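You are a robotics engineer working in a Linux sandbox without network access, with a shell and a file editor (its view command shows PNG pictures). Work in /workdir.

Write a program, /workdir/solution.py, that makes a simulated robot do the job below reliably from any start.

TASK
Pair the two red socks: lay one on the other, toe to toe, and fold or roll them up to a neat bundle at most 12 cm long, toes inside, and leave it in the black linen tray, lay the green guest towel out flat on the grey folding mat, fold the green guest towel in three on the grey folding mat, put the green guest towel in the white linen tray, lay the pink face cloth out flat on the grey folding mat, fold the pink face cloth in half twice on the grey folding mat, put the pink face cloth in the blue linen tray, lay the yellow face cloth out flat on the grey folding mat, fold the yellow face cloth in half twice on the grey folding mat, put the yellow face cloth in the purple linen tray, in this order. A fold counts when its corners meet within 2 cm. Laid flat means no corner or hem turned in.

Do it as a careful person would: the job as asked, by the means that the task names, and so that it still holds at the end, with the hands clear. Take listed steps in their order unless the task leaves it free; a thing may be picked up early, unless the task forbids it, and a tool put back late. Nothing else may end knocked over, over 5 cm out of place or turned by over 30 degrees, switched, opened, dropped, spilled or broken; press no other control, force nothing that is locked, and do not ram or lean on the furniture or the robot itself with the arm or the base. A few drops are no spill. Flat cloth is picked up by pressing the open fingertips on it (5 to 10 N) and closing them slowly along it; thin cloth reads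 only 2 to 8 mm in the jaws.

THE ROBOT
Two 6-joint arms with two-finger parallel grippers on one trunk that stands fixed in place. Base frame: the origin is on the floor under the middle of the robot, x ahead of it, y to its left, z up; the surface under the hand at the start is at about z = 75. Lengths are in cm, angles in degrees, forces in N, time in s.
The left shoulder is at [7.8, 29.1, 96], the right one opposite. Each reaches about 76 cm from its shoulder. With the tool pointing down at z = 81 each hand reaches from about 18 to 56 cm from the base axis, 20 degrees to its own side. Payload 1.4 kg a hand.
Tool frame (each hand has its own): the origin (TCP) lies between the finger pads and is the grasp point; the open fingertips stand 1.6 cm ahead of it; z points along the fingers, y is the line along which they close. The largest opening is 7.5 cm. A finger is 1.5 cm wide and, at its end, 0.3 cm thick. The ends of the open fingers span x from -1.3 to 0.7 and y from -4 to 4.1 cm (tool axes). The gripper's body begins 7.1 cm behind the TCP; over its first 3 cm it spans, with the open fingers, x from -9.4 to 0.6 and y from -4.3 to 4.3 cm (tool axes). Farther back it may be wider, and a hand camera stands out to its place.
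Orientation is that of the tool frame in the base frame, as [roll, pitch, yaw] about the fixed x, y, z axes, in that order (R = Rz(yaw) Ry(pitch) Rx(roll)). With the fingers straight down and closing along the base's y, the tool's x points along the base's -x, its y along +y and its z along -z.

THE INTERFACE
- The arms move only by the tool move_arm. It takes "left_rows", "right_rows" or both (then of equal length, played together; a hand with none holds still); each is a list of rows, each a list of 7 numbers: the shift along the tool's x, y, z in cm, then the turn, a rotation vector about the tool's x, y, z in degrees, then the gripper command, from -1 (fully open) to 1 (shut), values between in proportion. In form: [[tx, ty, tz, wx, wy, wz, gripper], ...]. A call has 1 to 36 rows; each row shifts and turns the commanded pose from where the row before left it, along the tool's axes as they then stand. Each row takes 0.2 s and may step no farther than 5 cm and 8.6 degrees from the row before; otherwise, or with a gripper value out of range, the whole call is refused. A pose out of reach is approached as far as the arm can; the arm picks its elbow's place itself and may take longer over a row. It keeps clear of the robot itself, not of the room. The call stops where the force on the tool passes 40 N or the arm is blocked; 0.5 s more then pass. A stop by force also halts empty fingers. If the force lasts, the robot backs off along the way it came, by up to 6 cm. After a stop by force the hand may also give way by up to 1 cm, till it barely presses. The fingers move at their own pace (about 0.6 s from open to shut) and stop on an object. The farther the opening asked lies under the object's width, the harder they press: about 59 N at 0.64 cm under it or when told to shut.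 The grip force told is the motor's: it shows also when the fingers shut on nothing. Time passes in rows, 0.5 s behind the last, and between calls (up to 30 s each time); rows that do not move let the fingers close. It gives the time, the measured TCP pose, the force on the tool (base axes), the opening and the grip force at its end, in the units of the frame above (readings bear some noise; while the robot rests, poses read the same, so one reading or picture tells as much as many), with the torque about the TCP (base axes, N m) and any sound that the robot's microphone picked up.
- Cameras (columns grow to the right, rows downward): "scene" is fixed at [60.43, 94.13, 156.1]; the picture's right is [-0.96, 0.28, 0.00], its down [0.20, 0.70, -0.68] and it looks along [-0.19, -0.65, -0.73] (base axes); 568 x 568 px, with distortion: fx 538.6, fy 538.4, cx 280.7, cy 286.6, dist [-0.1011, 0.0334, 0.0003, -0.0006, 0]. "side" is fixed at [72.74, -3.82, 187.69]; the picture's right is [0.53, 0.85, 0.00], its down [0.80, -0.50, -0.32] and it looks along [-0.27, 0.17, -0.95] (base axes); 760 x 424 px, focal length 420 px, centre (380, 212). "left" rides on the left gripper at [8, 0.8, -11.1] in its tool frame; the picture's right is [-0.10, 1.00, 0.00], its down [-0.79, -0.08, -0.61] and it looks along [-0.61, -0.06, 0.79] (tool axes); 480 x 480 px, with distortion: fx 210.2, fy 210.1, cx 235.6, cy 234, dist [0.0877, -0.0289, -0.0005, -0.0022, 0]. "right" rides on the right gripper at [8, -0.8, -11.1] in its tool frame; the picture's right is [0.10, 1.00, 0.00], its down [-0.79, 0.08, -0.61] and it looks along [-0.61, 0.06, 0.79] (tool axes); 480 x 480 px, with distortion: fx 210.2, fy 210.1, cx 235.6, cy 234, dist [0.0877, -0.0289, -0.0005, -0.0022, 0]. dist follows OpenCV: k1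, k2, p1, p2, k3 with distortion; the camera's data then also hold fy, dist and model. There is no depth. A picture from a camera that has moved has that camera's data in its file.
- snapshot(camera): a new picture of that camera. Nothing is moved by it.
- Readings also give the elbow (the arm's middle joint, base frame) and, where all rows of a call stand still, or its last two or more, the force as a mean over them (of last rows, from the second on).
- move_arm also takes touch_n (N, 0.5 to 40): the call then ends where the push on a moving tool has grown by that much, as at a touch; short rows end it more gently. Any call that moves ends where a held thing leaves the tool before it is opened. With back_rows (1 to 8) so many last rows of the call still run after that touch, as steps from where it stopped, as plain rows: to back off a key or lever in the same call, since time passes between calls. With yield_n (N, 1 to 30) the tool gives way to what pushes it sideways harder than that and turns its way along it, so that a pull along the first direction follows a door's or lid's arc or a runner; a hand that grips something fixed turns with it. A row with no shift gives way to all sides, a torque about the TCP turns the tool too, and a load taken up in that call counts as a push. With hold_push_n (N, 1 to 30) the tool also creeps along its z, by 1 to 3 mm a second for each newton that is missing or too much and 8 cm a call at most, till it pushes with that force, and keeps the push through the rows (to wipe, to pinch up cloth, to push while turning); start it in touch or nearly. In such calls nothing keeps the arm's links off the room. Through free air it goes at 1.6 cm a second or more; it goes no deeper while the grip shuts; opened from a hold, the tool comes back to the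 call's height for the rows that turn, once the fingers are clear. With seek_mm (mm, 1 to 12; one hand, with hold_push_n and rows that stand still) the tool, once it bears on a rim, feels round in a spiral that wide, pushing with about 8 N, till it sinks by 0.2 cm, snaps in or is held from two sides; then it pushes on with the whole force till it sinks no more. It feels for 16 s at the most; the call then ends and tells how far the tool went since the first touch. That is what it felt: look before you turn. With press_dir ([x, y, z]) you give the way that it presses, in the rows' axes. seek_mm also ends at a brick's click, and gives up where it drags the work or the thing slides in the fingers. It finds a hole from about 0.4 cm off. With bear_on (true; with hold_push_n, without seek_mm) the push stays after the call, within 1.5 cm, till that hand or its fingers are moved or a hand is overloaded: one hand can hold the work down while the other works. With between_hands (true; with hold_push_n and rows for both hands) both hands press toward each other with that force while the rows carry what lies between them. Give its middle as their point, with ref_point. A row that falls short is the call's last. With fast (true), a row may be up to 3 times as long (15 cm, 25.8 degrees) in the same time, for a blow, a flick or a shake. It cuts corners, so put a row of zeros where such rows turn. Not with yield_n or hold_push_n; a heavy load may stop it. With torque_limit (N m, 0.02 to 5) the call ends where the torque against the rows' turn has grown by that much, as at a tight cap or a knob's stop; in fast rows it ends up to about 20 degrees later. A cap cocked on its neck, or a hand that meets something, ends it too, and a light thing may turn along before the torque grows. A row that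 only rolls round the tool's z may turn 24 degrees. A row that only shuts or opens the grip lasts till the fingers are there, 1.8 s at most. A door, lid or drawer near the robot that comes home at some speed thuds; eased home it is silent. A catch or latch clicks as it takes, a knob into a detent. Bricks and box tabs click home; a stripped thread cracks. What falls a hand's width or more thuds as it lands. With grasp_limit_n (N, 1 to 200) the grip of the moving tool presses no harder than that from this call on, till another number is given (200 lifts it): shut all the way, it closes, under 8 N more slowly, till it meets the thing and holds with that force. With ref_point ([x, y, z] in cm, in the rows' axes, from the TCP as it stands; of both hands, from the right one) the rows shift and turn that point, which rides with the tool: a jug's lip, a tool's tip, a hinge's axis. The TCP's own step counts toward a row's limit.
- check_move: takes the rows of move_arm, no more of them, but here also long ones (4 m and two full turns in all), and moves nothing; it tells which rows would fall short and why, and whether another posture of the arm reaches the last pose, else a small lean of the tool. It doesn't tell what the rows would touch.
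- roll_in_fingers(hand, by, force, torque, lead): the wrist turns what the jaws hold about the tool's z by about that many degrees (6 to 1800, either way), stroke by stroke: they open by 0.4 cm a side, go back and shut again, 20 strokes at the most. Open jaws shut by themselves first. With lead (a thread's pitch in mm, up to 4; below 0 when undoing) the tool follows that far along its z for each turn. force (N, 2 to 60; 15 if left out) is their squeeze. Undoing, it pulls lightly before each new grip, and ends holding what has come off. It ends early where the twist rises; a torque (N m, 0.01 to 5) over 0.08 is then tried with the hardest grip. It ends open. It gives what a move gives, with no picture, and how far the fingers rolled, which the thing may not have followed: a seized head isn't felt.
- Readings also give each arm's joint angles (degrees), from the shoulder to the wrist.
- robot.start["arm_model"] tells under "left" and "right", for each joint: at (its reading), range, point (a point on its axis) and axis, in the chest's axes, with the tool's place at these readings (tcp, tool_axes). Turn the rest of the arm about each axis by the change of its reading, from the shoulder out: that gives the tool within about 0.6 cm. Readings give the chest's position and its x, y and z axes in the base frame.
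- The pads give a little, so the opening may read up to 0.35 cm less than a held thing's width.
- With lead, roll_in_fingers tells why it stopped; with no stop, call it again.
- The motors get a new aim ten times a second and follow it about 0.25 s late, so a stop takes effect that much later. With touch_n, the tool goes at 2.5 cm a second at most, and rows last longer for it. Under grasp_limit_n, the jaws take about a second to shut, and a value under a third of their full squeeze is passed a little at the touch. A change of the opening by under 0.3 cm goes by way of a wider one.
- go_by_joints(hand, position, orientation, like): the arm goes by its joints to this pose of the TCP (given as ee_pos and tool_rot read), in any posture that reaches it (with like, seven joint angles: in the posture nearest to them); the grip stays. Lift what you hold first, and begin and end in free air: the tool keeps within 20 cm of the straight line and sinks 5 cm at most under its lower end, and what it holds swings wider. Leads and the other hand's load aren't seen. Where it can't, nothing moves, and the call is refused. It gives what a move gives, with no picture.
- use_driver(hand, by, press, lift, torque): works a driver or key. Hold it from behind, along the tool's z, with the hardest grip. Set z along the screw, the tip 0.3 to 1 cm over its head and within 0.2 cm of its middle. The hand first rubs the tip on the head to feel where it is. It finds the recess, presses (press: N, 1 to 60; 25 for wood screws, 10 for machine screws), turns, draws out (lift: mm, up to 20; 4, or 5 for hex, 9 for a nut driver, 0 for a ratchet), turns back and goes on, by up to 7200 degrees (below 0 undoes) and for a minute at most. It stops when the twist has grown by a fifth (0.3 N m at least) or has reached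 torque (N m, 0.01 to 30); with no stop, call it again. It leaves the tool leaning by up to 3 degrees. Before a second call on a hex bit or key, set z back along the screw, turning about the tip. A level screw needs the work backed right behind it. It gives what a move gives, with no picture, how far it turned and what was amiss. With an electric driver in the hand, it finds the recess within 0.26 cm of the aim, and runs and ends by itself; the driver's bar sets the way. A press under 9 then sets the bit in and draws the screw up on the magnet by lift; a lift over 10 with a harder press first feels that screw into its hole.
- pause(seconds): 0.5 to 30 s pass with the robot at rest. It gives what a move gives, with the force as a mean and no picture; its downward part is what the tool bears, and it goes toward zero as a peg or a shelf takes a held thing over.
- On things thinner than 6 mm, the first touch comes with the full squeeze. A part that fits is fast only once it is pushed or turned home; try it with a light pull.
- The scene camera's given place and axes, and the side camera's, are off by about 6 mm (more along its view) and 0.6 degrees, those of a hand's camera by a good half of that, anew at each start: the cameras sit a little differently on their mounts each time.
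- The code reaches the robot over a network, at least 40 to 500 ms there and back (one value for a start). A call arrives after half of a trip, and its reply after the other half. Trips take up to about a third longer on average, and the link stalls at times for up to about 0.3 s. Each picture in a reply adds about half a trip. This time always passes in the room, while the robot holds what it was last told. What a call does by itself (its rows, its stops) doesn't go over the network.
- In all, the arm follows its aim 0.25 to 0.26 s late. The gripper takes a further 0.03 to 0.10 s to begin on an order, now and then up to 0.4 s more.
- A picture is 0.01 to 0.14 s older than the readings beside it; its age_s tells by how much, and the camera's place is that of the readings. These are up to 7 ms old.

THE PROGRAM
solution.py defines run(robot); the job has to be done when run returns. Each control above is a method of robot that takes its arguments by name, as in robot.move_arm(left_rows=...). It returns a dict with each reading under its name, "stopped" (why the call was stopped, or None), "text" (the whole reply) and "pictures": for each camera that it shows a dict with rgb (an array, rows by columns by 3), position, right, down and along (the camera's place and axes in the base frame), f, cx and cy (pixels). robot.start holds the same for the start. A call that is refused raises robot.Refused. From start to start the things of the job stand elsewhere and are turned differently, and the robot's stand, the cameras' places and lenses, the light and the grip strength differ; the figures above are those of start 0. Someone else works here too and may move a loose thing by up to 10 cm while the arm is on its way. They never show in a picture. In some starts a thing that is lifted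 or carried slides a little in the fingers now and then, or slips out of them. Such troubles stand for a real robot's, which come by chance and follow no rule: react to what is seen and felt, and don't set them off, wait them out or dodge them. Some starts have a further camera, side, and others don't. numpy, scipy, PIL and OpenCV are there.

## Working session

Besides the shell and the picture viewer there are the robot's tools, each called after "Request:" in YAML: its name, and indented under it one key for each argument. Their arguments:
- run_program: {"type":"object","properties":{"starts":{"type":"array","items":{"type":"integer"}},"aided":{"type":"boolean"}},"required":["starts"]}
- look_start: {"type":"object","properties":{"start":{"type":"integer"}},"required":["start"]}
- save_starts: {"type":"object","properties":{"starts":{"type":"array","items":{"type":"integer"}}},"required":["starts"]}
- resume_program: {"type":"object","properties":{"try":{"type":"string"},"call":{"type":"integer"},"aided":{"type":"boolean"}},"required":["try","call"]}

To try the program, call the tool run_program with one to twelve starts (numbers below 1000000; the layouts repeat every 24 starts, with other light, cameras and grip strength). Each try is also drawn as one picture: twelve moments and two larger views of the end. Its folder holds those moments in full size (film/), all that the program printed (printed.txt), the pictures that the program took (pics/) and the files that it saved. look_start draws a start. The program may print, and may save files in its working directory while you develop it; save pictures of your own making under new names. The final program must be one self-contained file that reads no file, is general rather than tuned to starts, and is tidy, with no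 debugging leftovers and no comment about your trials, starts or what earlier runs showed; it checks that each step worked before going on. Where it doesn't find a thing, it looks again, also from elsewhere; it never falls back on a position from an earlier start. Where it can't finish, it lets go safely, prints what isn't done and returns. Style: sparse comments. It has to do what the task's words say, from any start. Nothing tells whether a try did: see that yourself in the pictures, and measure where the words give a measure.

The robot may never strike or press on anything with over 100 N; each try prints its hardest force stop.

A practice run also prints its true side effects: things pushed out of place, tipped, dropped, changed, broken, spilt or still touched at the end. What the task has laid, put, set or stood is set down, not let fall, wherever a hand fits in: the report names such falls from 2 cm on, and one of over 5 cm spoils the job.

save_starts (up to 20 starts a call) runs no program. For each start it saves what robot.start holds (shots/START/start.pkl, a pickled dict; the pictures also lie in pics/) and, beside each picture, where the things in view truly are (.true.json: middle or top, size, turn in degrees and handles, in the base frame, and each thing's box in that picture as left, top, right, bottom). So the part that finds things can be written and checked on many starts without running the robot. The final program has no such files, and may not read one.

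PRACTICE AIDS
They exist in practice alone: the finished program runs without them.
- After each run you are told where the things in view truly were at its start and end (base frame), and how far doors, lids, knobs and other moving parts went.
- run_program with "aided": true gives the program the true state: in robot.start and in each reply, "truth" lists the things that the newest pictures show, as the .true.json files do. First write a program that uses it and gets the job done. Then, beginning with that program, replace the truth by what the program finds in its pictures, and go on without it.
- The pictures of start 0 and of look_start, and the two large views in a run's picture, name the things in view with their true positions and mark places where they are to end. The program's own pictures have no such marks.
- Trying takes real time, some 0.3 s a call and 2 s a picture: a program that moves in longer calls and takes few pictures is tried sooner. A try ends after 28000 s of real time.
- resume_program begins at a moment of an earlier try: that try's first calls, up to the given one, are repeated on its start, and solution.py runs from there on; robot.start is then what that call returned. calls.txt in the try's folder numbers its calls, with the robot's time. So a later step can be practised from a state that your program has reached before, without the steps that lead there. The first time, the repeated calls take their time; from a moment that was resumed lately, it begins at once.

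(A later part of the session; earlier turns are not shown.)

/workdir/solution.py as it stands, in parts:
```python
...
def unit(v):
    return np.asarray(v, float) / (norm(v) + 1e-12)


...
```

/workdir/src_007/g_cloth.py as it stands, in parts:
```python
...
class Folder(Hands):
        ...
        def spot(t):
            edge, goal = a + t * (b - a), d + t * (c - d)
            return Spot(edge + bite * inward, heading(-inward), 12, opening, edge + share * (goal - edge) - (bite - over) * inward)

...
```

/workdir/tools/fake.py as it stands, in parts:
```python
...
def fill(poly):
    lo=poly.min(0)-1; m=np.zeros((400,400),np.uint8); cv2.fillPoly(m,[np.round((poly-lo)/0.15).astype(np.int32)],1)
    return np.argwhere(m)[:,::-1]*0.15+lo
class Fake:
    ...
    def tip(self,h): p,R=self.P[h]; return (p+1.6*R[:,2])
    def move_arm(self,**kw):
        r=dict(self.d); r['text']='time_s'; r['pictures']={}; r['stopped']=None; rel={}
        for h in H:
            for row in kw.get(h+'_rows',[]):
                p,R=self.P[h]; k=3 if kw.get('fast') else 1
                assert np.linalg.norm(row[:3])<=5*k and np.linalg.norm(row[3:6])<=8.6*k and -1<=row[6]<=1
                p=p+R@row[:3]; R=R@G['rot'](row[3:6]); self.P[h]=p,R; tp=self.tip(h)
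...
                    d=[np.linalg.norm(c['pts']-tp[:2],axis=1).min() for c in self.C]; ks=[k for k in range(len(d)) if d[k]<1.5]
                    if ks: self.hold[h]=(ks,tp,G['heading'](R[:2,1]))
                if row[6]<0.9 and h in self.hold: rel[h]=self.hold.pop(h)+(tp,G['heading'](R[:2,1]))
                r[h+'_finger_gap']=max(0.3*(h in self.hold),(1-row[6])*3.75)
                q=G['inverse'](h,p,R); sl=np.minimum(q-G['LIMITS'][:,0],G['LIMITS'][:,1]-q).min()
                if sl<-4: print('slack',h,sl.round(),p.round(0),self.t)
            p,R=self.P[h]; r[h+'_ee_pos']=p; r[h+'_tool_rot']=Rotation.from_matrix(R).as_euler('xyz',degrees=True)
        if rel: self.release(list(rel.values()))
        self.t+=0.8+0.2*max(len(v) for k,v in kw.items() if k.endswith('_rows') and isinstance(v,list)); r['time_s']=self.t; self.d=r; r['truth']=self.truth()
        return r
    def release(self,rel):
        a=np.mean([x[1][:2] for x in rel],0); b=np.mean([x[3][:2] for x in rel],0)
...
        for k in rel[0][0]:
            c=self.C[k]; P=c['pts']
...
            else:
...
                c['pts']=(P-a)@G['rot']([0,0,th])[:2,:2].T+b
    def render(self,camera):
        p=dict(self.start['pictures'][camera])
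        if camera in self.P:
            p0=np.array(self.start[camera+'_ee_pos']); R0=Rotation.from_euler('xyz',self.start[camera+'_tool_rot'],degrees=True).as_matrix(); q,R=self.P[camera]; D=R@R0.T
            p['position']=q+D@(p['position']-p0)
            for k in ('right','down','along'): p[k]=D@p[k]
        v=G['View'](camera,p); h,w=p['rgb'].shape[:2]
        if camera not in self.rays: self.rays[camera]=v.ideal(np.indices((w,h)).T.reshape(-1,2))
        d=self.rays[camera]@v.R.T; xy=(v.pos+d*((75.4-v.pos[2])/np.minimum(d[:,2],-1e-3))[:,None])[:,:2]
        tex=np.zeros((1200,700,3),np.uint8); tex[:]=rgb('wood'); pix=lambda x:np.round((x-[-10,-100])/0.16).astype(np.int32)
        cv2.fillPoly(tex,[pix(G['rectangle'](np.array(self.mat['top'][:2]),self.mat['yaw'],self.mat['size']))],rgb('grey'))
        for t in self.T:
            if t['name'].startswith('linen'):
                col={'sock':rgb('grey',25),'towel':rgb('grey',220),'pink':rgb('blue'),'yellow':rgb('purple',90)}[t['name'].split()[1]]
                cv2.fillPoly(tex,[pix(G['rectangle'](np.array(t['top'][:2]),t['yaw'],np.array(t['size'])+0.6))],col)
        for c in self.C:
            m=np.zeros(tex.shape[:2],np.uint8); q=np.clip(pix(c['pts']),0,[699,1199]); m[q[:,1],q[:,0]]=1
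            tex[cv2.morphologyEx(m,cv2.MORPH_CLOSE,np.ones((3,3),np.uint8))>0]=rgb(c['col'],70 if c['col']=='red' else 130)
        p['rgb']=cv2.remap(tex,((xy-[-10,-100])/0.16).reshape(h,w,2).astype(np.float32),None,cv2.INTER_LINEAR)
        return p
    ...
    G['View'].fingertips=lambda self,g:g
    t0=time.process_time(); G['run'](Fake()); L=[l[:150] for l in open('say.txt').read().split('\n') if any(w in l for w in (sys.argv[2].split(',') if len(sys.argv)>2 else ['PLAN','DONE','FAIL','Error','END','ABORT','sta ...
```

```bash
        paths = arcs(grips, height, arc, tilt=tilt)
        self.carry(paths, 2.5)
        self.robot.say("over", *[x for h in grips for x in (self.tip(h) - paths[h][-1][0], self.force(h), self.gap(h))]); self.robot.extra_look(grips)  #DEV
        self.let_go(grips, away=away * unit(sum(g.ends - g.tip[:2] for g in grips.values())))
        return True

    def inspect(self, linen, around, size, layers, stage):
        """The piece's outline, if it is a neat rectangle of that size."""
        outline = self.survey(linen.colour, around, CLOTH_Z + 0.25 * (layers - 1))[0]
        quad = outline.quad()
        neat = outline.misfit(quad) < 1.2 + self.slack and off_square(quad, size) < 1.8 + self.slack
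        neat = self.robot.note(stage, linen, outline, neat, size=size)  #DEV
        if not neat:
            raise Untidy(outline)
        return outline

    def fold(self, linen, outline, plan, layers, sizes, stage):
        """Makes the fold that `plan` finds for the piece's corners. Returns the outline and the way the crease faces."""
        self.robot.fresh()  #DEV
        for _ in range(4):
            cost, grips, crease = plan(outline.quad())
            self.robot.planned(stage, linen, outline, cost, grips, crease)  #DEV
            if cost >= BLOCKED:
                break
            if self.turn_over(outline, grips, self.robot.vary("end", 0.7, 1.3) + 0.25 * layers[1], self.robot.vary("arc", 0.55, 0.8),
                              self.robot.vary("tilt", 0, 25), self.robot.vary("away", 0, 2)):
                return self.inspect(linen, outline.pts, sizes[1], layers[1], stage), crease
            outline = self.inspect(linen, outline.pts, sizes[0], layers[0], "again")
        raise Untidy(outline)

    def fold_in_four(self, linen, outline):
        """Returns the outline, its size and layers, and the sides to lift it by."""
        whole, half, quarter = (np.divide(linen.size, parts) for parts in ((1, 1), (1, 2), (2, 2)))

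        def first(quad):
            plans = [self.plan_fold(quad, k, 1.0) for k in range(4)]
            return min(plans, key=lambda plan: plan[0] - plan[2][0])

        def second(quad):
            ks, place = [(side_facing(quad, crease) + k) % 4 for k in (1, 3)], self.robot.vary("place", 0.5, 0.62)
            plans = [self.plan_fold(quad, k, 1.0, 2, t) for k, t in zip(ks, (place, 1 - place))]
            return min(plans, key=lambda plan: plan[0] + unit(arm_base("left") - quad.mean(0)) @ plan[2])

        outline, crease = self.fold(linen, outline, first, (1, 2), (whole, half), "half")
        outline, spine = self.fold(linen, outline, second, (2, 4), (half, quarter), "quarter")
        self.robot.fresh()  #DEV
        return outline, quarter, 4, [self.robot.vary("by", spine, spine, -spine, crease, names=("spine", "spine", "open", "crease"))]

    def swing_round(self, linen, outline, crease, size):
        """Lifts a part-folded piece by its crease and lays it down with the crease toward the robot."""
        self.robot.fresh()  #DEV
        for _ in range(4):
            quad = outline.quad()
            k = side_facing(quad, crease)
            (a, b), out = np.roll(quad, -k, 0)[:2], outward(quad)[k]
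            turn, inset = wrap(self.world.x[2] + 180 - heading(out)), 2.2 * unit(b - a)
            spots = {h: self.edge_spot(edge, out, 2, -10 * SIDE[h], 20, ends=self.on_mat(0, 12 * SIDE[h]), turn=turn)
                     for h, edge in zip(HANDS, (a + inset, b - inset))}
            cost, grips = self.plan_pinch(spots)
            self.robot.planned("swing", linen, outline, cost, grips, out)  #DEV
            if cost >= BLOCKED:
                break
            if self.pinch(outline, grips):
                self.spread(grips, size[1], size[0], taut=False)
                return self.inspect(linen, self.world.mat(shrink=4), size, 2, "swing"), toward(self.world.x[2] + 180)
            outline = self.inspect(linen, outline.pts, size, 2, "again")
        raise Untidy(outline)

    def fold_in_three(self, linen, outline):
        whole, part, third = (np.multiply(linen.size, (share, 1)) for share in (1, 2 / 3, 1 / 3))

        def first(quad):
            plans = [self.plan_fold(quad, k, 0.655) for k in np.argsort(sides(quad))[:2]]
            return min(plans, key=lambda plan: plan[0] + plan[2][1] * quad[:, 1].mean() / 4)

        def second(quad):
            return self.plan_fold(quad, side_facing(quad, -crease), 1.0)

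        outline, crease = self.fold(linen, outline, first, (1, 2), (whole, part), "part")
        if second(outline.quad())[0] > self.robot.vary("direct", 3.0, 6.0):
            outline, crease = self.swing_round(linen, outline, crease, part)
        outline, crease = self.fold(linen, outline, second, (2, 3), (part, third), "third")
        self.robot.fresh()  #DEV
        return outline, third, 3, [perp(crease), -perp(crease)]

    def plan_stow(self, quad, handles, layers, tray):
        """Cost, grips and the heading along which to lay the piece into the tray, and how much of it hangs."""
        plans = []
        for k, side in itertools.product([side_facing(quad, way) for way in handles], range(4)):
            (a, b, c, d), out, way = np.roll(quad, -k, 0), outward(quad)[k], tray.yaw + 90 * side
            depth = norm(c + d - a - b) / 2
            if tray.size[side % 2] < max(tray.size):
                continue
            shortest = wrap(way - heading(out))
            for h, turn in itertools.product(HANDS, (shortest, shortest - math.copysign(360, shortest))):
                spot = self.edge_spot((a + b) / 2, out, layers, turn=turn)
                bite = norm((a + b) / 2 - spot.point)
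                spot.ends = tray.centre + toward(way) * (depth / 2 - bite + 0.5)
                if abs(turn) < 230 and norm(spot.ends - arm_base(h)) < 70:
                    cost, grips = self.plan_pinch({h: spot})
                    R, hang = grips[h].turned(1), depth - bite
                    cost += 2 * self.route({h: [(at(spot.ends - toward(way) * hang, MAT_Z + hang + 5), R),
                                                (at(spot.ends, MAT_Z + 1.5), R)]})[0]
                    plans.append((cost + abs(turn) / 180, grips, way, hang))
        return cheapest(plans + [(99.0, None, 0.0, 0.0)])

    def moved_tray(self, hand, tray):
        """How far the tray has been moved and turned, judged from the hand that hovers over it and the fixed camera."""
        centre, yaw = tray.centre, tray.yaw
        views = [self.look(hand), self.look("scene")]
        seen = tray.update(views)
        self.robot.keep("recheck", views); self.robot.say("recheck", seen, tray.centre - centre, self.robot.tray_error(tray))  #DEV
        if not seen or norm(tray.centre - centre) < 2.5:
            tray.centre, tray.yaw = centre, yaw
        return tray.centre - centre, wrap(tray.yaw - yaw, 90)

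    def lay_in(self, grips, tray, way, hang, layers):
        """Peels the piece off the mat, carries it hanging and lays it into the tray, trailing."""
        (h, grip), = grips.items()
        back, top = at(toward(grip.out + 180), 0), MAT_Z + hang + 5.5
        drag, ends = self.robot.vary("drag", 0.0, 1.0) + hang / 25, grip.ends - tray.centre
        up = [grip.tip + (0.85 * back + UP) * hang * t for t in (0.3, 0.6, 0.9)]
        over = spaced([up[-1], at(up[-1], top), at(grip.ends - toward(way) * (hang + drag - 1), top)])
        shares = np.r_[[0] * len(up), np.linspace(0, 1, len(over))]
        self.carry({h: [(p, grip.turned(t)) for p, t in zip(up + over, shares)]}, 3.5)
        _, turn = self.moved_tray(h, tray)
        ahead, R = at(toward(way + turn), 0), rot([0, 0, turn]) @ grip.turned(1)
        end = at(tray.centre, MAT_Z + 0.6 + 0.25 * layers) + rot([0, 0, turn]) @ at(ends, 0)
        run, fall = ahead * (hang + drag - 1), UP * (hang - 1)
        down = [at(end - run, top)] + [end - run * (1 - t - 0.3 * t * (1 - t)) + fall * (1 - t + 0.3 * t * (1 - t))
                                       for t in np.linspace(0, 1, 6)]
        self.carry({h: [(p, R) for p in down]}, 2.0)
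        self.robot.say("in", self.tip(h) - end, self.force(h), self.gap(h)); self.robot.extra_look(grips)  #DEV
        self.let_go(grips, 2.0)

    def stow(self, linen, outline, size, layers, handles):
        tray = self.find_tray(linen.tray)
        for _ in range(4):
            cost, grips, way, hang = self.plan_stow(outline.quad(), handles, layers, tray)
            if cost >= BLOCKED:
                cost, grips, way, hang = self.plan_stow(outline.quad(), handles + [-w for w in handles], layers, tray)
            self.robot.planned("stow", linen, outline, cost, grips, toward(way))  #DEV
            if cost >= 2 * BLOCKED:
                raise Failed(f"can't bring the {linen.name} to the {linen.tray} linen tray")
            if self.pinch(outline, grips):
                self.lay_in(grips, tray, way, hang, layers)
                outline = self.inspect(linen, tray.corners(), size, layers, "stowed")
                if tray.beyond(outline.pts).max() < 0.5 + self.slack:
                    return
                break
            outline = self.inspect(linen, outline.pts, size, layers, "again")
        raise Untidy(outline)

    def do_linen(self, linen):
        outline = None
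        for self.slack in (0.0, 0.0, 0.3, 0.6, 1.0):
            outline = self.lay_out(linen, outline)
            try:
                fold = self.fold_in_three if linen.size[0] > linen.size[1] else self.fold_in_four
                return self.stow(linen, *fold(linen, outline))
            except Untidy as untidy:
                outline = untidy.outline
        raise Failed(f"the {linen.name} won't fold neatly")
EOF
cat > i_socks.py <<'EOF'
# ---------------------------------------------------------------- socks

SOCK_AREA, SOCK_LENGTH = 182.0, 31.0
SOCK_BITE = 2.0


def flat_sock(outline, most):
    """The piece as a sock, if it is as long as one and covers at most `most` times as much."""
    if not 0.75 < outline.area / SOCK_AREA < most or outline.length() < 0.8 * SOCK_LENGTH:
        return None
    sock = Sock(outline)
    return sock if abs(sock.length - SOCK_LENGTH) < 2.5 else None


class Valet(Folder):
    """Pairs the socks, too."""

    def end_spot(self, end, way, bite, lip, **more):
        bite += 0.6 * self.misses(end)
        spot = Spot(end - bite * way, heading(way), 25, bite + lip, **more)
        return spot, bite

    def plan_stack(self, top, low):
        """Cost and grips for laying one sock on the other by toe and cuff."""
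        spots = []
        for end, way, goal, goal_way, bite, past in ((top.cuff, top.leg, low.cuff, low.leg, SOCK_BITE, 0.5),
                                                     (top.toe, top.foot, low.toe, low.foot, SOCK_BITE + 0.4, 1.0)):
            spot, bite = self.end_spot(end, way, bite, 1.2, turn=wrap(heading(goal_way) - heading(way)))
            spot.ends = goal - (bite - past) * goal_way
            spots.append(spot)
        plans = []
        for hands in (HANDS, HANDS[::-1]):
            cost, grips = self.plan_pinch(dict(zip(hands, spots)))
            cost += self.route({h: [(at(g.ends, MAT_Z + 1.2), g.turned(1))] for h, g in grips.items()})[0]
            plans.append((cost + abs(spots[0].turn) / 20, grips, top, low))
        return cheapest(plans)

    def stack(self, socks):
        """Lifts one sock by its ends and trails it onto the other, heel first. False if that can't be done."""
        cost, grips, top, low = min((self.plan_stack(*pair) for pair in (socks, socks[::-1])),
                                    key=lambda plan: plan[0] + norm(plan[3].bend - self.on_mat(-6, 0)) / 3)
        self.robot.say("stack", cost, top.bend, low.bend)  #DEV
        if cost >= BLOCKED:
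            return False
        if self.pinch(top.outline, grips):
            heel = at(low.bend - sum(g.ends for g in grips.values()) / 2, 0)
            sag, heel, paths = norm(heel), unit(heel), {}
            for h, g in grips.items():
                end = at(g.ends, MAT_Z + 1.2)
                stops = [g.tip, g.tip + heel * 2 + UP * (sag + 5), end + heel * (sag + 3) + UP * (sag + 4), end + heel * 1.5 + UP * 0.8]
                paths[h] = [(p, g.turned(min(1, k / 5))) for k, p in enumerate(
                    [p for a, b in zip(stops, stops[1:]) for p in np.linspace(a, b, 4)[1:]] + [end])]
            self.carry(paths, 3.0)
            self.let_go(grips)
        return True

    def straighten(self, outline, lane):
        """Takes a sock, or a tangle of both, by one end and lays it across the mat, toe to the right."""
        P, plans = outline.pts, []
        for p in (P[i] for i in np.unravel_index(spatial.distance.cdist(P, P).argmax(), (len(P),) * 2)):
            way = unit(p - outline.cells[np.linalg.norm(outline.cells - p, axis=1) < 6].mean(0))
            spot = self.end_spot(p, way, 3.0, 1.0)[0]
            plans += [self.plan_pinch({h: spot}) for h in HANDS if self.misses(p) < 2]
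        cost, grips = cheapest(plans + [(BLOCKED, None)])
        grips = grips if cost < BLOCKED else self.any_hold(outline)
        if self.pinch(outline, grips):
            self.drape(grips, SOCK_LENGTH, (lane,), (90, 270))

    def fold_socks(self, outline, plan, height):
        """One fold of the pair; the outline after it."""
        for _ in range(3):
            cost, grips = self.plan_over([plan(outline)])
            done = cost < BLOCKED and self.turn_over(outline, grips, height, 0.75)
            before, outline = outline, self.survey("red", outline.pts, CLOTH_Z + 0.8)[0]
            self.robot.socks("fold", outline)  #DEV
            if done and outline.length() < 0.75 * before.length():
                return outline
            if abs(outline.length() - before.length()) > 2.5:
                break
        raise Untidy(outline)

    def bundle(self, pair):
        """Folds the feet onto the legs, then the heels over the toes. Returns the outline."""
        def feet(outline):
            sock = Sock(outline)
            spot, bite = self.end_spot(sock.toe, sock.foot, 2.6, 1.6, height=0.5, dip=6.0)
            spot.ends = sock.bend + sock.leg * (norm(sock.toe - sock.bend) - bite - self.robot.vary("short", 2.2, 3.2))
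            spot.turn = wrap(heading(sock.leg) - heading(-sock.foot))
            return spot

        def heels(outline):
            rel = outline.cells - outline.centre
            along = (rel @ pair.leg)[np.abs(cross(pair.leg, rel)) < 1]
            spot, _ = self.end_spot(outline.centre + pair.leg * along.min(), -pair.leg, 2.6, 2.2, height=0.8, dip=8.0)
            spot.ends = outline.centre + pair.leg * (along.max() - self.robot.vary("cover", 1.2, 2.2))
            return spot

        outline = self.fold_socks(self.fold_socks(pair.outline, feet, 1.5), heels, 2.6)
        if outline.length() > 11.5:
            raise Untidy(outline)
        return outline

    def stow_bundle(self, outline, along):
        """Grips the bundle across its whole width, so that it stays shut, and sets it down in the black tray."""
        tray = self.find_tray("black")
        for _ in range(3):
            spot = Spot(outline.centre - perp(along) * 3.75, heading(perp(along)), 15, 7.5, height=0.5, dip=0.0)
            cost, grips = cheapest([(cost + max(0.0, norm(tray.centre - arm_base(h)) - 55), grips)
                                    for h in HANDS for cost, grips in [self.plan_pinch({h: spot})]])
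            if self.pinch(outline, grips, hover=6):
                break
            outline = self.survey("red", outline.pts, CLOTH_Z + 1.0)[0]
            if outline.length() > 11.5:
                raise Untidy(outline)
        else:
            raise Untidy(outline)
        (h, grip), = grips.items()
        way = unit(tray.centre - arm_base(h))
        short = way * np.clip(norm(tray.centre - arm_base(h)) - 64, 0, 2.5)
        over = spaced([grip.tip, grip.tip + UP * 12, at(tray.centre - short, MAT_Z + 14)])
        turn = wrap(heading(way) - grip.yaw)
        self.carry({h: [(p, tool_frame(grip.yaw + turn * t)) for p, t in zip(over, np.linspace(0, 1, len(over)))]})
        self.moved_tray(h, tray)
        self.carry({h: [(at(tray.centre - short, MAT_Z + z), tool_frame(heading(way))) for z in (14, 8, 2)]})
        self.robot.say("in", self.tip(h), self.force(h), self.gap(h))  #DEV
        self.let_go(grips, 5.0, -way * 2, 7.0)
        outline = self.survey("red", tray.corners(), CLOTH_Z + 1.2)[0]
        self.robot.socks("stowed", outline)  #DEV
        if outline.length() > 12 + self.slack or tray.beyond(outline.pts).max() > 0.5 + self.slack:
            raise Untidy(outline)

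    def do_socks(self):
        around, self.slack = self.world.mat(shrink=2), 0.0
        for _ in range(14):
            pieces = self.survey("red", around)[:2]
            self.robot.socks("look", pieces[0])  #DEV
            socks = [flat_sock(piece, 1.2 if len(pieces) == 2 else 1.45) for piece in pieces]
            around = np.concatenate([self.world.mat(shrink=2)] + [piece.pts for piece in pieces])
            try:
                if len(pieces) == 1 and socks[0]:
                    return self.stow_bundle(self.bundle(socks[0]), socks[0].leg)
                if not (len(pieces) == 2 and all(socks) and self.stack(socks)):
                    k = socks.index(None) if None in socks else int(np.argmax([piece.centre[0] for piece in pieces]))
                    rest = pieces[k - 1].centre - self.on_mat(0, 0)
                    self.straighten(pieces[k], -7 if rest[0] > 0 else 9)
                elif not self.missed:
                    around = min(pieces, key=lambda piece: norm(piece.centre - self.tip("left")[:2] / 2 - self.tip("right")[:2] / 2)).pts
            except Untidy as untidy:
                self.slack += 0.4
                self.straighten(untidy.outline, -3)
        raise Failed("the red socks won't make a neat bundle")
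EOF
cat > j_job.py <<'EOF'
# ---------------------------------------------------------------- the job

LINENS = (Linen("green", "guest towel", (39.3, 25.2), "white"), Linen("pink", "face cloth", (24.5, 24.5), "blue"),
          Linen("yellow", "face cloth", (24.5, 24.5), "purple"))


def run(robot):
    valet = Valet(robot)
    steps = [("pairing the red socks and leaving them in the black tray", valet.do_socks)]
    steps += [(f"folding the {linen.name} and putting it in the {linen.tray} tray", functools.partial(valet.do_linen, linen))
              for linen in LINENS]
    try:
        valet.get_bearings()
        while steps:
            steps[0][1]()
            steps.pop(0)
    except (Failed, robot.Refused) as trouble:
        print(f"Stopped: {trouble}. Not done: {'; '.join(name for name, _ in steps)}.")
    valet.stand_down()
EOF
sed -i 's/^import math$/import functools\nimport itertools\nimport math/' a_base.py
cat > dev.py <<'EOF'
import os, pickle, time, json, traceback
class TimeUp(BaseException): pass
TRAYNAME={'black':'linen sock','white':'linen towel','blue':'linen pink','purple':'linen yellow'}
def plain(v):
    if isinstance(v,np.ndarray): return np.round(v,2).tolist()
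    if isinstance(v,(np.floating,float)): return round(float(v),3)
    if isinstance(v,(np.integer,np.bool_)): return v.item()
    if isinstance(v,dict): return {k:plain(x) for k,x in v.items()}
    if isinstance(v,(list,tuple)): return [plain(x) for x in v]
    return v
def fold_error(stage,C,quad):
    """oracle: how far corners that should meet are apart"""
    C=C[:,:2]; D=np.linalg.norm(C[:,None]-C,axis=-1)
    if stage=='half': return min(max(D[0,1],D[2,3]),max(D[1,2],D[0,3]))
    if stage=='quarter': return D.max()
    if stage=='third': return np.linalg.norm(quad[:,None]-C,axis=-1).min(1).max()
    pairs=[(0,1),(2,3)] if D[0,1]+D[2,3]<D[1,2]+D[0,3] and abs(D[0,1]-25)<4 else [(1,2),(3,0)]
    d=np.sort(np.linalg.norm(C[:,None]-quad,axis=-1).min(1)); return max(d[1],abs(d[2]-13),abs(d[3]-13))
class Tap:
    """dev only: records every call"""
    def __init__(self, robot, cap=1e9):
        self.r=robot; self.start=robot.start; self.Refused=robot.Refused; self.t0=time.time(); self.time=robot.start.get('time_s',0); self.cap=cap
        self.f=open('log.pkl','wb'); self.out=open('say.txt','w'); self.n=0; self.P={}; self.V={}; self.plan={}
        self.no=int(os.getcwd().split('start')[-1].split('_')[0]); self.T={}; self.take(robot.start); self.k=0; self.rng=np.random.default_rng(self.no+int(self.t0)%1000*1000)
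        self.use_oracle=False
    def take(self,r):
        k=0
        for t in r.get('truth',[]):
            n=t['name']
            if n=='red sock': n+=str(k); k+=1
            self.T[n]=t
    def __getattr__(self, name):
        def call(**kw):
            if time.time()-self.t0>self.cap: raise TimeUp()
            r=getattr(self.r,name)(**kw); self.n+=1
            self.take(r)
            if 'time_s' in r: self.time=r['time_s']
            pickle.dump((name,kw,{k:v for k,v in r.items() if k!='pictures'},time.time()-self.t0),self.f); self.f.flush()
            if name=='move_arm':
                w=[l for l in r['text'].split('\n') if not l.startswith(('time_s','left_','right_','chest','left joints allow','right joints allow','stops so far')) and 'changed by as much' not in l]
                if w: self.say('   !',' | '.join(w).replace(', approached as far as the arm can','')[:200])
            return r
        return call
    def say(self,*a):
        f=lambda x:np.round(x,2 if np.size(x)==1 else 1).tolist() if isinstance(x,(np.ndarray,float,np.floating)) else x
        print('[#%d %.0f/%.0f]'%(self.n,self.time,time.time()-self.t0),*[str(f(x)).replace(', ',',') for x in a],file=self.out,flush=True)
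    def off(self):
        return at(self.rig.world.x[:2]-np.array(self.T['grey folding mat']['top'][:2]),0)
    def true(self,name,key='own_corners'):
        return np.array(self.T[name][key])+self.off() if name in self.T and 'grey folding mat' in self.T else None
    def tray_error(self,tray):
        t=self.true(TRAYNAME[tray.colour],'top')
        return None if t is None else tray.centre-t[:2]
    def keep(self,tag,views,found=(),**more):
        self.k+=1; os.makedirs('v',exist_ok=True)
        vs=[]
        for view in views:
            d={k:v for k,v in view.__dict__.items() if k not in('ch','free')}; d['free']=np.packbits(view.free>0.5); d['cast']=self.rig.world.cast.get(view.name); vs.append(d)
        pickle.dump(dict(views=vs,mat=self.rig.world.x[:3].copy(),T=dict(self.T),n=self.n,pts=[o.pts for o in found],z=found[0].patch.z if found else 75.7,**more),open('v/%03d_%s.pkl'%(self.k,tag),'wb'))
    def extra_look(self,hands,cam=None):
        if self.P.get('extra'):
            for h in ([cam] if cam else hands): self.keep('extra',[self.rig.look(h,own=False)])
    def vary(self,name,*options,names=None):
        if name in self.P: return self.P[name]
        if name not in self.V:
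            i=self.rng.integers(len(options)); self.V[name]=(i,names[i] if names else options[i])
        return options[self.V[name][0]]
    def fresh(self,*names):
        self.V={k:v for k,v in self.V.items() if names and k not in names}
    def result(self,**kw):
        kw.update(k=self.k,no=self.no,n=self.n,t=self.time,V={k:v[1] for k,v in self.V.items()})
        print(json.dumps(plain(kw)),file=open('res.jsonl','a'))
    def oracle(self,linen,rated,known):
        C=self.true(linen.name)
        if C is None: return self.say('   cand',[round(p,2) for c,p in rated if p>0.15])
        pickle.dump((self.k,linen.colour,known),open('known.pkl','ab'))
        d=[np.linalg.norm(C[:,:2]-c.point,axis=1).min() for c,_ in rated]
        self.say('   cand',[(round(p,2),round(float(x),1)) for (c,p),x in zip(rated,d) if p>0.15 or x<2])
    def pinched(self,grips):
        f=self.rig; self.say('shut',*[x for h in grips for x in (f.tip(h),f.force(h),f.gap(h),f.now[h+'_gripper_force'])])
        for h,g in grips.items():
            self.result(what='pinch',hand=h,gap=f.gap(h),tip=g.tip,point=g.spot.point,out=g.out,opening=g.spot.opening,dip=g.spot.dip,height=g.spot.height,over=g.spot.over,lean=math.degrees(math.acos(min(1,-g.axes[2,2]))))
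    def planned(self,stage,linen,outline,cost,grips,way):
        self.say('PLAN',stage,cost,list(grips or ()),way,{k:v[1] for k,v in self.V.items()})
        self.plan=dict(q0=outline.quad(),C0=self.true(linen.name),way=way,cost=cost,k0=self.k,grips={h:(g.spot.point,g.spot.ends,g.out) for h,g in (grips or {}).items()})
    def note(self,stage,linen,outline,verdict=None,**more):
        q=outline.quad(); C=self.true(linen.name); err=None; t=self.T.get(linen.name,{})
        if C is not None and stage not in('flat','again'):
            err=fold_error({'swing':'part','stowed':'third' if linen.colour=='green' else 'quarter'}.get(stage,stage),C,q)
        self.say('NOTE',stage,verdict,sides(q),'misfit',outline.misfit(q),'off',off_square(q,more.get('size',linen.size)),'err',err,t.get('lies_open'),t.get('top_z'),C)
        tray=self.rig.trays[linen.tray]
        self.result(what=stage,name=linen.name,C=C,quad=q,misfit=outline.misfit(q),err=err,verdict=verdict,open=t.get('lies_open'),top=t.get('top_z'),
                    tray=(tray.centre,tray.yaw),**(self.plan if stage!='flat' else {}),**more)
        if self.use_oracle and err is not None: return err<self.use_oracle or stage=='stowed'
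        return verdict
    def socks(self,stage,outline):
        T=None
        if 'red sock1' in self.T: T=np.array([np.r_[self.true('red sock%d'%k),[self.true('red sock%d'%k,'neck')]] for k in (0,1)])
        self.say('SOCKS',stage,outline.area,outline.length(),None if T is None else np.linalg.norm(T[0]-T[1],axis=1))
        self.result(what='sock'+stage,T=T,area=outline.area,length=outline.length(),centre=outline.centre)
EOF
cat > x_dev.py <<'EOF'
def run(robot):
    tap=Tap(robot,CAP); f=Valet(tap); tap.rig=f; tap.use_oracle=ORACLE; tap.P.update(FIXED)
    k=tap.no%3 if ROTATE else 0
    try:
        f.get_bearings()
        tap.say('trays',*[x for t in f.found_trays() for x in (t.colour,t.centre,tap.tray_error(t))])
        for name,job in [('socks',f.do_socks)]+[(L.name,lambda L=L:f.do_linen(L)) for L in LINENS[k:]+LINENS[:k]]:
            try: tap.say('JOB',name); job(); tap.say('DONE',name)
            except Exception:
                tap.say('FAILED',traceback.format_exc()[-600:]); f.stand_down()
        f.stand_down(); tap.say('END')
    except (Exception,TimeUp): tap.say('ABORT',traceback.format_exc()[-300:])
CAP=4200; ORACLE=4.0; ROTATE=True; FIXED=dict(extra=1)
EOF
cat > /workdir/mk.sh <<'EOF'
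#!/bin/bash
/workdir/build.sh a_base b_view c_world d_rig e_see f_hands g_cloth h_fold i_socks j_job dev ${1:-x_dev}
EOF
chmod +x /workdir/mk.sh; cd /workdir; ./mk.sh; export OMP_NUM_THREADS=1 OPENBLAS_NUM_THREADS=1; time python3 tools/fake.py 0 9000 | cut -c1-200
```

```text
ght [0.0,-0.1] 0.0 yaw/lean -43.95 21.56
[#699 1387/43] down [32.1,2.1,75.5] [0.1,-0.5,-0.7] [20.8,-1.2,75.5] [0.4,0.1,1.0]
[#700 1389/43] shut [32.1,2.1,75.5] [0.1,-0.5,-0.7] 0.3 0.1 [20.8,-1.2,75.5] [0.4,0.1,1.0] 0.3 0.1
[#702 1398/44] taut 31.85 0.3 0.3
[#708 1409/44] NOTE flat None [12.5,3.9,15.2,5.6] misfit 1.45 off 20.64 err None 0.31 80.6 [[26.7,8.9,75.6],[27.8,9.8,75.6],[28.8,7.9,75.6],[27.6,7.0,75.6]]
[#708 1409/44]    cand [(0.97,11.6),(0.94,4.6),(0.93,2.2),(0.87,0.7),(0.66,9.0)]
[#708 1409/44] hold left [27.5,6.3] 134.47 30.53 right [19.7,3.4] 254.57 10.43
[#710 1413/45] close left [0.0,-0.1] 0.0 yaw/lean 44.47 21.09
[#711 1413/45] close right [0.0,-0.1] 0.0 yaw/lean -15.43 21.09
[#712 1415/45] down [26.3,7.5,75.5] [0.1,-0.5,-0.7] [19.2,1.5,75.5] [0.4,0.1,1.0]
[#713 1417/45] shut [26.3,7.5,75.5] [0.1,-0.5,-0.7] 0.3 0.1 [19.2,1.5,75.5] [0.4,0.1,1.0] 0.3 0.1
[#715 1425/45] taut 31.85 0.3 0.3
[#719 1434/45] NOTE flat None [6.7,5.5,8.1,4.3] misfit 1.11 off 20.18 err None 0.31 80.6 [[26.7,8.9,75.6],[27.8,9.8,75.6],[28.8,7.9,75.6],[27.6,7.0,75.6]]
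[#719 1434/45]    cand [(0.91,5.1),(0.94,4.6),(0.93,2.3),(0.9,0.7),(0.77,4.0)]
[#719 1434/45] hold right [29.5,6.2] 330.73 0.0
[#721 1437/45] close right [0.1,-0.1] 0.0 yaw/lean 60.73 2.0
[#722 1439/45] down [31.2,5.1,75.5] [0.4,0.1,1.0]
[#723 1441/45] shut [31.2,5.1,75.5] [0.4,0.1,1.0] 0.3 0.1
[#727 1452/46] NOTE flat None [5.4,7.9,4.2,6.7] misfit 1.06 off 20.29 err None 0.31 80.6 [[39.3,-6.8,75.6],[40.6,-7.4,75.6],[39.4,-9.1,75.6],[38.0,-8.6,75.6]]
[#727 1452/46]    cand [(1.0,4.5),(0.96,2.1),(0.86,0.5),(0.82,4.1),(0.91,5.2)]
[#727 1452/46] hold right [38.0,-10.4] 269.75 0.0
[#729 1455/46] close right [0.1,-0.3] 0.0 yaw/lean -0.25 5.0
[#730 1457/46] down [38.1,-12.5,75.5] [0.4,0.1,1.0]
[#731 1459/46] shut [38.1,-12.5,75.5] [0.4,0.1,1.0] 0.3 0.1
[#735 1470/46] NOTE flat None [5.2,8.2,4.6,6.7] misfit 0.96 off 19.93 err None 0.31 80.6 [[29.3,24.8,75.6],[30.8,24.6,75.6],[30.1,22.6,75.6],[28.6,22.8,75.6]]
[#735 1470/46]    cand [(0.91,5.2),(0.98,4.9),(0.98,2.4),(0.96,0.8),(0.87,4.1)]
[#735 1470/46] hold left [28.8,20.5] 377.52 0.0
[#737 1473/46] close left [0.1,0.3] 0.0 yaw/lean -72.48 5.0
[#738 1474/46] down [30.6,21.4,75.5] [0.1,-0.5,-0.7]
[#739 1476/46] shut [30.6,21.4,75.5] [0.1,-0.5,-0.7] 0.3 0.1
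[#743 1488/47] NOTE flat None [6.9,5.5,8.3,4.5] misfit 1.06 off 20.0 err None 0.31 80.6 [[30.3,-13.3,75.6],[31.0,-12.0,75.6],[32.7,-13.3,75.6],[32.1,-14.6,75.6]]
[#743 1488/47]    cand [(0.91,4.9),(0.98,4.6),(0.97,2.4),(0.93,0.5),(0.75,3.8)]
[#743 1488/47] hold right [34.1,-14.3] 346.12 0.0
[#745 1491/47] close right [0.3,-0.5] 0.0 yaw/lean 76.12 2.0
[#746 1493/47] down [36.2,-15.2,75.5] [0.4,0.1,1.0]
[#747 1495/47] shut [36.2,-15.2,75.5] [0.4,0.1,1.0] 0.3 0.1
[#751 1507/47] NOTE flat None [5.3,8.3,4.4,6.6] misfit 1.11 off 20.11 err None 0.31 80.6 [[28.5,25.0,75.6],[30.0,25.1,75.6],[29.7,22.9,75.6],[28.2,22.8,75.6]]
[#751 1507/47]    cand [(0.89,5.2),(0.98,4.8),(0.98,2.4),(0.94,0.9),(0.82,4.0)]
[#751 1507/47] hold left [28.7,20.7] 387.6 0.0
[#753 1510/47] close left [0.1,0.3] 0.0 yaw/lean -62.4 2.0
[#754 1511/47] down [30.5,21.8,75.5] [0.1,-0.5,-0.7]
[#755 1513/47] shut [30.5,21.8,75.5] [0.1,-0.5,-0.7] 0.3 0.1
[#759 1525/47] NOTE flat None [6.5,5.4,8.4,4.5] misfit 1.06 off 20.01 err None 0.31 80.6 [[30.3,-9.5,75.6],[30.9,-8.1,75.6],[32.6,-9.3,75.6],[32.1,-10.7,75.6]]
[#759 1525/47]    cand [(0.8,3.8),(0.87,4.9),(0.98,4.4),(0.94,2.5),(0.89,0.5)]
[#759 1525/47] hold right [34.0,-10.2] 347.95 0.0
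[#761 1528/48] close right [0.3,-0.5] 0.0 yaw/lean 77.95 5.0
[#762 1530/48] down [36.0,-11.0,75.5] [0.4,0.1,1.0]
[#763 1532/48] shut [36.0,-11.0,75.5] [0.4,0.1,1.0] 0.3 0.1
[#767 1544/48] NOTE flat None [5.3,8.1,4.3,6.9] misfit 0.96 off 20.23 err None 0.31 80.6 [[28.5,24.8,75.6],[30.0,24.9,75.6],[29.7,22.8,75.6],[28.2,22.6,75.6]]
[#767 1544/48]    cand [(0.9,5.1),(0.98,4.9),(0.98,2.4),(0.96,0.9),(0.81,4.1)]
[#767 1544/48] hold left [28.9,20.5] 390.81 0.0
[#769 1547/48] close left [0.1,0.3] 0.0 yaw/lean -59.19 5.0
[#770 1548/48] down [30.5,21.7,75.5] [0.1,-0.5,-0.7]
[#771 1550/48] shut [30.5,21.7,75.5] [0.1,-0.5,-0.7] 0.3 0.1
[#775 1562/48] NOTE flat None [6.6,5.3,8.3,4.5] misfit 0.93 off 20.05 err None 0.31 80.6 [[30.3,-9.3,75.6],[31.0,-8.0,75.6],[32.7,-9.3,75.6],[32.0,-10.7,75.6]]
[#775 1562/48]    cand [(0.87,5.0),(0.97,4.5),(0.97,2.3),(0.88,0.5),(0.75,3.8)]
[#775 1562/48] hold left [33.5,-10.7] 70.54 0.0
[#777 1565/48] close left [0.0,-0.1] 0.0 yaw/lean -19.46 2.0
[#778 1566/48] down [34.1,-9.1,75.5] [0.1,-0.5,-0.7]
[#779 1568/48] shut [34.1,-9.1,75.5] [0.1,-0.5,-0.7] 0.3 0.1
[#783 1578/49] NOTE flat None [6.8,5.5,8.1,4.4] misfit 1.09 off 20.06 err None 0.31 80.6 [[30.5,22.1,75.6],[30.7,23.6,75.6],[32.7,22.9,75.6],[32.5,21.4,75.6]]
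[#783 1578/49]    cand [(0.86,4.1),(0.9,5.1),(0.96,4.6),(1.0,2.2),(0.93,0.7)]
[#783 1578/49] hold left [34.3,21.6] 94.66 0.0
[#785 1581/49] close left [0.0,0.3] 0.0 yaw/lean 4.66 5.0
[#786 1583/49] down [34.2,23.7,75.5] [0.1,-0.5,-0.7]
[#787 1585/49] shut [34.2,23.7,75.5] [0.1,-0.5,-0.7] 0.3 0.1
[#791 1595/49] NOTE flat None [6.9,5.4,8.2,4.2] misfit 1.15 off 20.28 err None 0.31 80.6 [[30.2,-10.4,75.6],[30.5,-8.9,75.6],[32.4,-9.8,75.6],[32.2,-11.3,75.6]]
[#791 1595/49]    cand [(0.84,3.9),(0.84,4.8),(0.96,4.5),(0.98,2.5),(0.94,0.4)]
[#791 1595/49] hold right [34.0,-10.8] 91.9 0.0
[#793 1598/49] close right [0.0,-0.1] 0.0 yaw/lean 1.9 2.0
[#794 1600/49] down [34.0,-9.1,75.5] [0.4,0.1,1.0]
[#795 1602/49] shut [34.0,-9.1,75.5] [0.4,0.1,1.0] 0.3 0.1
[#799 1613/50] NOTE flat None [6.6,5.4,8.1,4.5] misfit 1.0 off 20.0 err None 0.31 80.6 [[26.4,16.9,75.6],[26.3,18.4,75.6],[28.4,18.0,75.6],[28.5,16.5,75.6]]
[#799 1613/50]    cand [(0.79,3.9),(0.9,5.1),(0.95,4.5),(1.0,2.3),(0.93,0.7)]
[#799 1613/50] hold left [30.1,17.1] 89.42 0.0
[#801 1615/50] close left [0.0,0.1] 0.0 yaw/lean -0.58 2.0
[#802 1617/50] down [30.2,19.0,75.5] [0.1,-0.5,-0.7]
[#803 1619/50] shut [30.2,19.0,75.5] [0.1,-0.5,-0.7] 0.3 0.1
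[#807 1629/50] NOTE flat None [6.8,5.5,8.2,4.4] misfit 1.16 off 20.07 err None 0.31 80.6 [[30.2,-15.3,75.6],[30.1,-13.9,75.6],[32.3,-14.2,75.6],[32.4,-15.7,75.6]]
[#807 1629/50]    cand [(0.77,3.6),(0.85,4.8),(0.97,4.6),(0.98,2.6),(0.8,0.4)]
[#807 1629/50] hold right [33.8,-14.7] 99.98 0.0
[#809 1633/50] close right [0.0,-0.3] 0.0 yaw/lean 9.98 2.0
[#810 1634/50] down [33.5,-13.2,75.5] [0.4,0.1,1.0]
[#811 1636/50] shut [33.5,-13.2,75.5] [0.4,0.1,1.0] 0.3 0.1
[#815 1647/50] NOTE flat None [6.7,5.4,8.1,4.4] misfit 1.1 off 20.1 err None 0.31 80.6 [[26.7,16.6,75.6],[26.5,18.1,75.6],[28.6,17.9,75.6],[28.9,16.5,75.6]]
[#815 1647/50]    cand [(0.79,4.0),(0.89,5.0),(0.95,4.5),(1.0,2.3),(0.91,0.7)]
[#815 1647/50] hold left [30.5,17.2] 96.56 0.0
[#817 1650/50] close left [0.0,0.1] 0.0 yaw/lean 6.56 5.0
[#818 1652/50] down [30.2,19.1,75.5] [0.1,-0.5,-0.7]
[#819 1654/50] shut [30.2,19.1,75.5] [0.1,-0.5,-0.7] 0.3 0.1
[#823 1664/51] NOTE flat None [6.8,5.4,8.1,4.5] misfit 0.91 off 19.97 err None 0.31 80.6 [[30.2,-15.3,75.6],[30.2,-13.8,75.6],[32.3,-14.2,75.6],[32.3,-15.6,75.6]]
[#823 1664/51]    cand [(0.89,3.6),(0.88,4.9),(0.96,4.6),(0.98,2.6),(0.9,0.2)]
[#823 1664/51] hold right [33.8,-14.7] 100.28 0.0
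[#825 1667/51] close right [0.0,-0.1] 0.0 yaw/lean 10.28 5.0
[#826 1669/51] down [33.5,-13.1,75.5] [0.4,0.1,1.0]
[#827 1671/51] shut [33.5,-13.1,75.5] [0.4,0.1,1.0] 0.3 0.1
[#831 1682/51] NOTE flat None [6.6,5.2,8.1,4.6] misfit 0.98 off 19.9 err None 0.31 80.6 [[26.7,16.5,75.6],[26.5,18.0,75.6],[28.6,17.8,75.6],[28.8,16.4,75.6]]
[#831 1682/51]    cand [(0.83,4.0),(0.88,5.1),(0.94,4.6),(0.99,2.3),(0.92,0.7)]
[#831 1682/51] hold left [30.5,17.1] 96.27 0.0
[#833 1685/51] close left [0.0,0.1] 0.0 yaw/lean 6.27 5.0
[#834 1686/51] down [30.4,19.0,75.5] [0.1,-0.5,-0.7]
[#835 1688/51] shut [30.4,19.0,75.5] [0.1,-0.5,-0.7] 0.3 0.1
[#839 1698/51] NOTE flat None [6.8,5.6,8.1,4.2] misfit 1.0 off 20.26 err None 0.31 80.6 [[30.1,-15.2,75.6],[30.1,-13.7,75.6],[32.2,-14.1,75.6],[32.2,-15.6,75.6]]
[#839 1698/51]    cand [(0.86,3.7),(0.91,4.8),(0.97,4.6),(0.98,2.6),(0.8,0.5)]
[#839 1698/51] hold right [34.0,-14.7] 103.14 0.0
[#841 1702/51] close right [0.0,-0.3] 0.0 yaw/lean 13.14 5.0
[#842 1703/51] down [33.6,-13.3,75.5] [0.4,0.1,1.0]
[#843 1705/51] shut [33.6,-13.3,75.5] [0.4,0.1,1.0] 0.3 0.1
[#847 1717/52] NOTE flat None [6.8,5.2,8.0,4.4] misfit 0.94 off 20.07 err None 0.31 80.6 [[26.3,16.9,75.6],[26.3,18.4,75.6],[28.4,18.1,75.6],[28.5,16.6,75.6]]
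[#847 1717/52]    cand [(0.85,4.0),(0.85,5.1),(0.95,4.6),(1.0,2.2),(0.93,0.7)]
[#847 1717/52] hold left [30.3,17.1] 93.2 0.0
[#849 1719/52] close left [0.0,0.1] 0.0 yaw/lean 3.2 5.0
[#850 1721/52] down [30.2,19.1,75.5] [0.1,-0.5,-0.7]
[#851 1723/52] shut [30.2,19.1,75.5] [0.1,-0.5,-0.7] 0.3 0.1
[#853 1730/52] FAILED Traceback (most recent call last):
  File "<string>",line 1737,in run
  File "<string>",line 1736,in <lambda>
  File "<string>",line 1445,in do_linen
  File "<string>",line 1230,in lay_out
Failed: the yellow face cloth won't lie flat

[#855 1735/52] END

cpu 52.584838860000005
real	0m52.433s
user	0m49.960s
sys	0m2.985s
```

```bash
cd /workdir; wc -l solution.py; python3 - <<'EOF'
s=open('tools/fake.py').read()
old=s[s.index("    def release(self,rel):"):s.index("    def render(")]
new='''    def release(self,rel):
        a=np.mean([x[1][:2] for x in rel],0); b=np.mean([x[3][:2] for x in rel],0)
        f=sys._getframe(); names={}
        while f: names[f.f_code.co_name]=f.f_locals; f=f.f_back
        for k in rel[0][0]:
            c=self.C[k]; P=c['pts']
            if 'pinch' in names: continue
            if 'spread' in names and names['spread']['taut']:
                size=(25.2,39.3) if c['col']=='green' else (24.5,24.5)
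                q=G['rectangle'](b+[size[0]/2-2,0],np.random.uniform(-3,3),size); c['pts']=np.r_[q,fill(q)]
            elif 'drape' in names and c['col']!='red':
                t=names['drape']['tail']; u=unit(b-t); n=G['perp'](u); q=np.array([t,(t+b)/2+8*n,b+2*u,(t+b)/2-6*n]); c['pts']=np.r_[q,fill(q)]
            elif 'turn_over' in names:
                u=unit(b-a); a=a-u*0+np.mean([g.spot.point-g.tip[:2] for g in names['turn_over']['grips'].values()],0); t=(P-(a+b)/2)@u; c['pts']=P-2*np.minimum(t,0)[:,None]*u
            else:
                th=rel[0][4]-rel[0][2] if len(rel)==1 else G['heading'](rel[0][3]-rel[1][3])-G['heading'](rel[0][1]-rel[1][1])
                gs=[names[n]['grips'] for n in('spread','lay_in','stack') if n in names]
                if gs: a=np.mean([g.spot.point for g in gs[0].values()],0)
                c['pts']=(P-a)@G['rot']([0,0,th])[:2,:2].T+b
'''
s=s.replace(old,new)
s=s.replace("if row[6]>0.3 and h not in self.hold and tp[2]<77:","if row[6]>0.9 and h not in self.hold and tp[2]<77:").replace("if row[6]<0.3 and h in self.hold","if row[6]<0.9 and h in self.hold").replace("if d[k]<1]","if d[k]<1.5]")
s=s.replace("t0=time.process_time(); G['run'](Fake()); print(open('say.txt').read()[-int(sys.argv[2]) if len(sys.argv)>2 else -600:]); print('cpu',time.process_time()-t0)",
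"t0=time.process_time(); G['run'](Fake()); L=[l[:150] for l in open('say.txt').read().split('\\n') if any(w in l for w in (sys.argv[2].split(',') if len(sys.argv)>2 else ['PLAN','DONE','FAIL','Error','END','ABORT','stack','Failed']))]; print('\\n'.join(L[:60])); print('cpu',time.process_time()-t0)")
open('tools/fake.py','w').write(s)
EOF
export OMP_NUM_THREADS=1 OPENBLAS_NUM_THREADS=1; (python3 tools/fake.py 0 > /tmp/f0.txt 2>&1 & python3 tools/fake.py 17 > /tmp/f17.txt 2>&1; wait); cut -c1-130 /tmp/f0.txt | head -50; echo; cut -c1-130 /tmp/f17.txt | head -50
```

```text
1744 solution.py
[#2 3/1] stack 0.53 [45.7,7.3] [28.3,1.2]
[#51 81/2] DONE socks
[#75 124/4] PLAN part 13.37 ['left','right'] [0.0,-1.0] {'skew': 10,'bite': 2.4,'lip': 1.6,'dip': 5.0}
[#88 148/5] PLAN part 2.36 ['left','right'] [-0.0,-1.0] {'skew': 30,'bite': 1.9,'lip': 1.6,'dip': 5.0}
[#101 169/6] PLAN swing 13.02 ['left','right'] [-0.1,-1.0] {'bite': 1.9,'lip': 1.6,'dip': 5.0}
[#114 193/7] PLAN part 13.06 ['left','right'] [-0.0,-1.0] {'skew': 10,'bite': 1.9,'lip': 1.6,'dip': 5.0}
[#127 216/8] PLAN part 2.35 ['left','right'] [-0.0,-1.0] {'skew': 30,'bite': 1.9,'lip': 1.0,'dip': 5.0}
[#140 237/9] PLAN swing 3.46 ['left','right'] [-0.0,-1.0] {'bite': 1.9,'lip': 1.6,'dip': 2.0}
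[#153 263/10] PLAN third 1.22 ['right','left'] [1.0,0.0] {'skew': 30,'bite': 1.9,'lip': 1.0,'dip': 2.0}
[#168 288/11] PLAN stow 1.37 ['left'] [1.0,0.0] {'bite': 1.9,'lip': 1.6,'dip': 5.0}
[#180 311/12] DONE green guest towel
[#198 344/14] PLAN half 0.91 ['right','left'] [1.0,0.0] {'skew': 10,'bite': 2.4,'lip': 1.0,'dip': 2.0}
[#211 363/15] PLAN quarter 0.08 ['left'] [0.0,-1.0] {'place': 0.5,'skew': 10,'bite': 1.9,'lip': 1.0,'dip': 2.0}
[#222 381/15] PLAN stow 0.07 ['left'] [-0.1,-1.0] {'by': 'spine','bite': 1.9,'lip': 1.6,'dip': 2.0}
[#234 401/16] DONE pink face cloth
[#258 445/18] PLAN half 0.88 ['right','left'] [1.0,0.0] {'skew': 10,'bite': 2.4,'lip': 1.0,'dip': 5.0}
[#271 465/18] PLAN quarter 0.08 ['left'] [0.0,-1.0] {'place': 0.5,'skew': 30,'bite': 1.9,'lip': 1.6,'dip': 5.0}
[#282 483/19] PLAN stow 0.22 ['left'] [0.0,-1.0] {'by': 'spine','bite': 1.9,'lip': 1.0,'dip': 2.0}
[#294 503/20] DONE yellow face cloth
[#295 505/20] END
cpu 19.355259859

[#4 6/1] stack 1.22 [45.9,-29.3] [28.8,-30.7]
[#54 88/3] DONE socks
[#78 132/5] PLAN half 1.61 ['right','left'] [1.0,0.0] {'skew': 30,'bite': 1.9,'lip': 1.6,'dip': 5.0}
[#89 150/5] PLAN quarter 0.01 ['right'] [0.0,-1.0] {'place': 0.5,'skew': 10,'bite': 2.4,'lip': 1.0,'dip': 2.0}
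[#100 166/6] PLAN stow 2.98 ['right'] [1.0,-0.0] {'by': 'spine','bite': 2.4,'lip': 1.6,'dip': 5.0}
[#112 188/7] DONE yellow face cloth
[#136 233/9] PLAN part 3.91 ['right','left'] [-0.1,1.0] {'skew': 10,'bite': 2.4,'lip': 1.6,'dip': 2.0}
[#150 256/10] PLAN swing 55.83 ['left','right'] [-0.0,1.0] {'bite': 1.9,'lip': 1.0,'dip': 2.0}
[#163 282/11] PLAN part 2.29 ['right','left'] [0.0,1.0] {'skew': 30,'bite': 1.9,'lip': 1.6,'dip': 5.0}
[#176 306/12] PLAN swing 54.16 ['left','right'] [0.0,1.0] {'bite': 1.9,'lip': 1.6,'dip': 5.0}
[#189 330/13] PLAN part 2.48 ['right','left'] [-0.1,1.0] {'skew': 30,'bite': 1.9,'lip': 1.6,'dip': 2.0}
[#204 358/14] PLAN swing 53.65 ['left','right'] [-0.0,1.0] {'bite': 2.4,'lip': 1.0,'dip': 5.0}
[#217 383/16] PLAN part 3.83 ['right','left'] [0.0,1.0] {'skew': 10,'bite': 2.4,'lip': 1.6,'dip': 5.0}
[#231 407/17] PLAN swing 58.21 ['left','right'] [0.0,1.0] {'bite': 2.4,'lip': 1.0,'dip': 5.0}
[#244 432/18] PLAN part 3.55 ['right','left'] [-0.0,1.0] {'skew': 10,'bite': 1.9,'lip': 1.6,'dip': 5.0}
[#258 456/19] PLAN swing 55.42 ['left','right'] [-0.0,1.0] {'bite': 1.9,'lip': 1.6,'dip': 2.0}
[#258 456/19] FAILED Traceback (most recent call last):
Failed: the green guest towel won't fold neatly
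[#283 501/21] PLAN half 1.65 ['right','left'] [1.0,0.0] {'skew': 30,'bite': 1.9,'lip': 1.6,'dip': 2.0}
[#294 519/22] PLAN quarter 0.02 ['right'] [-0.0,1.0] {'place': 0.62,'skew': 30,'bite': 2.4,'lip': 1.6,'dip': 5.0}
[#305 536/22] PLAN stow 6.84 ['right'] [0.1,1.0] {'by': 'spine','bite': 2.4,'lip': 1.0,'dip': 5.0}
[#317 557/23] DONE pink face cloth
[#318 560/23] END
cpu 23.130355883
```

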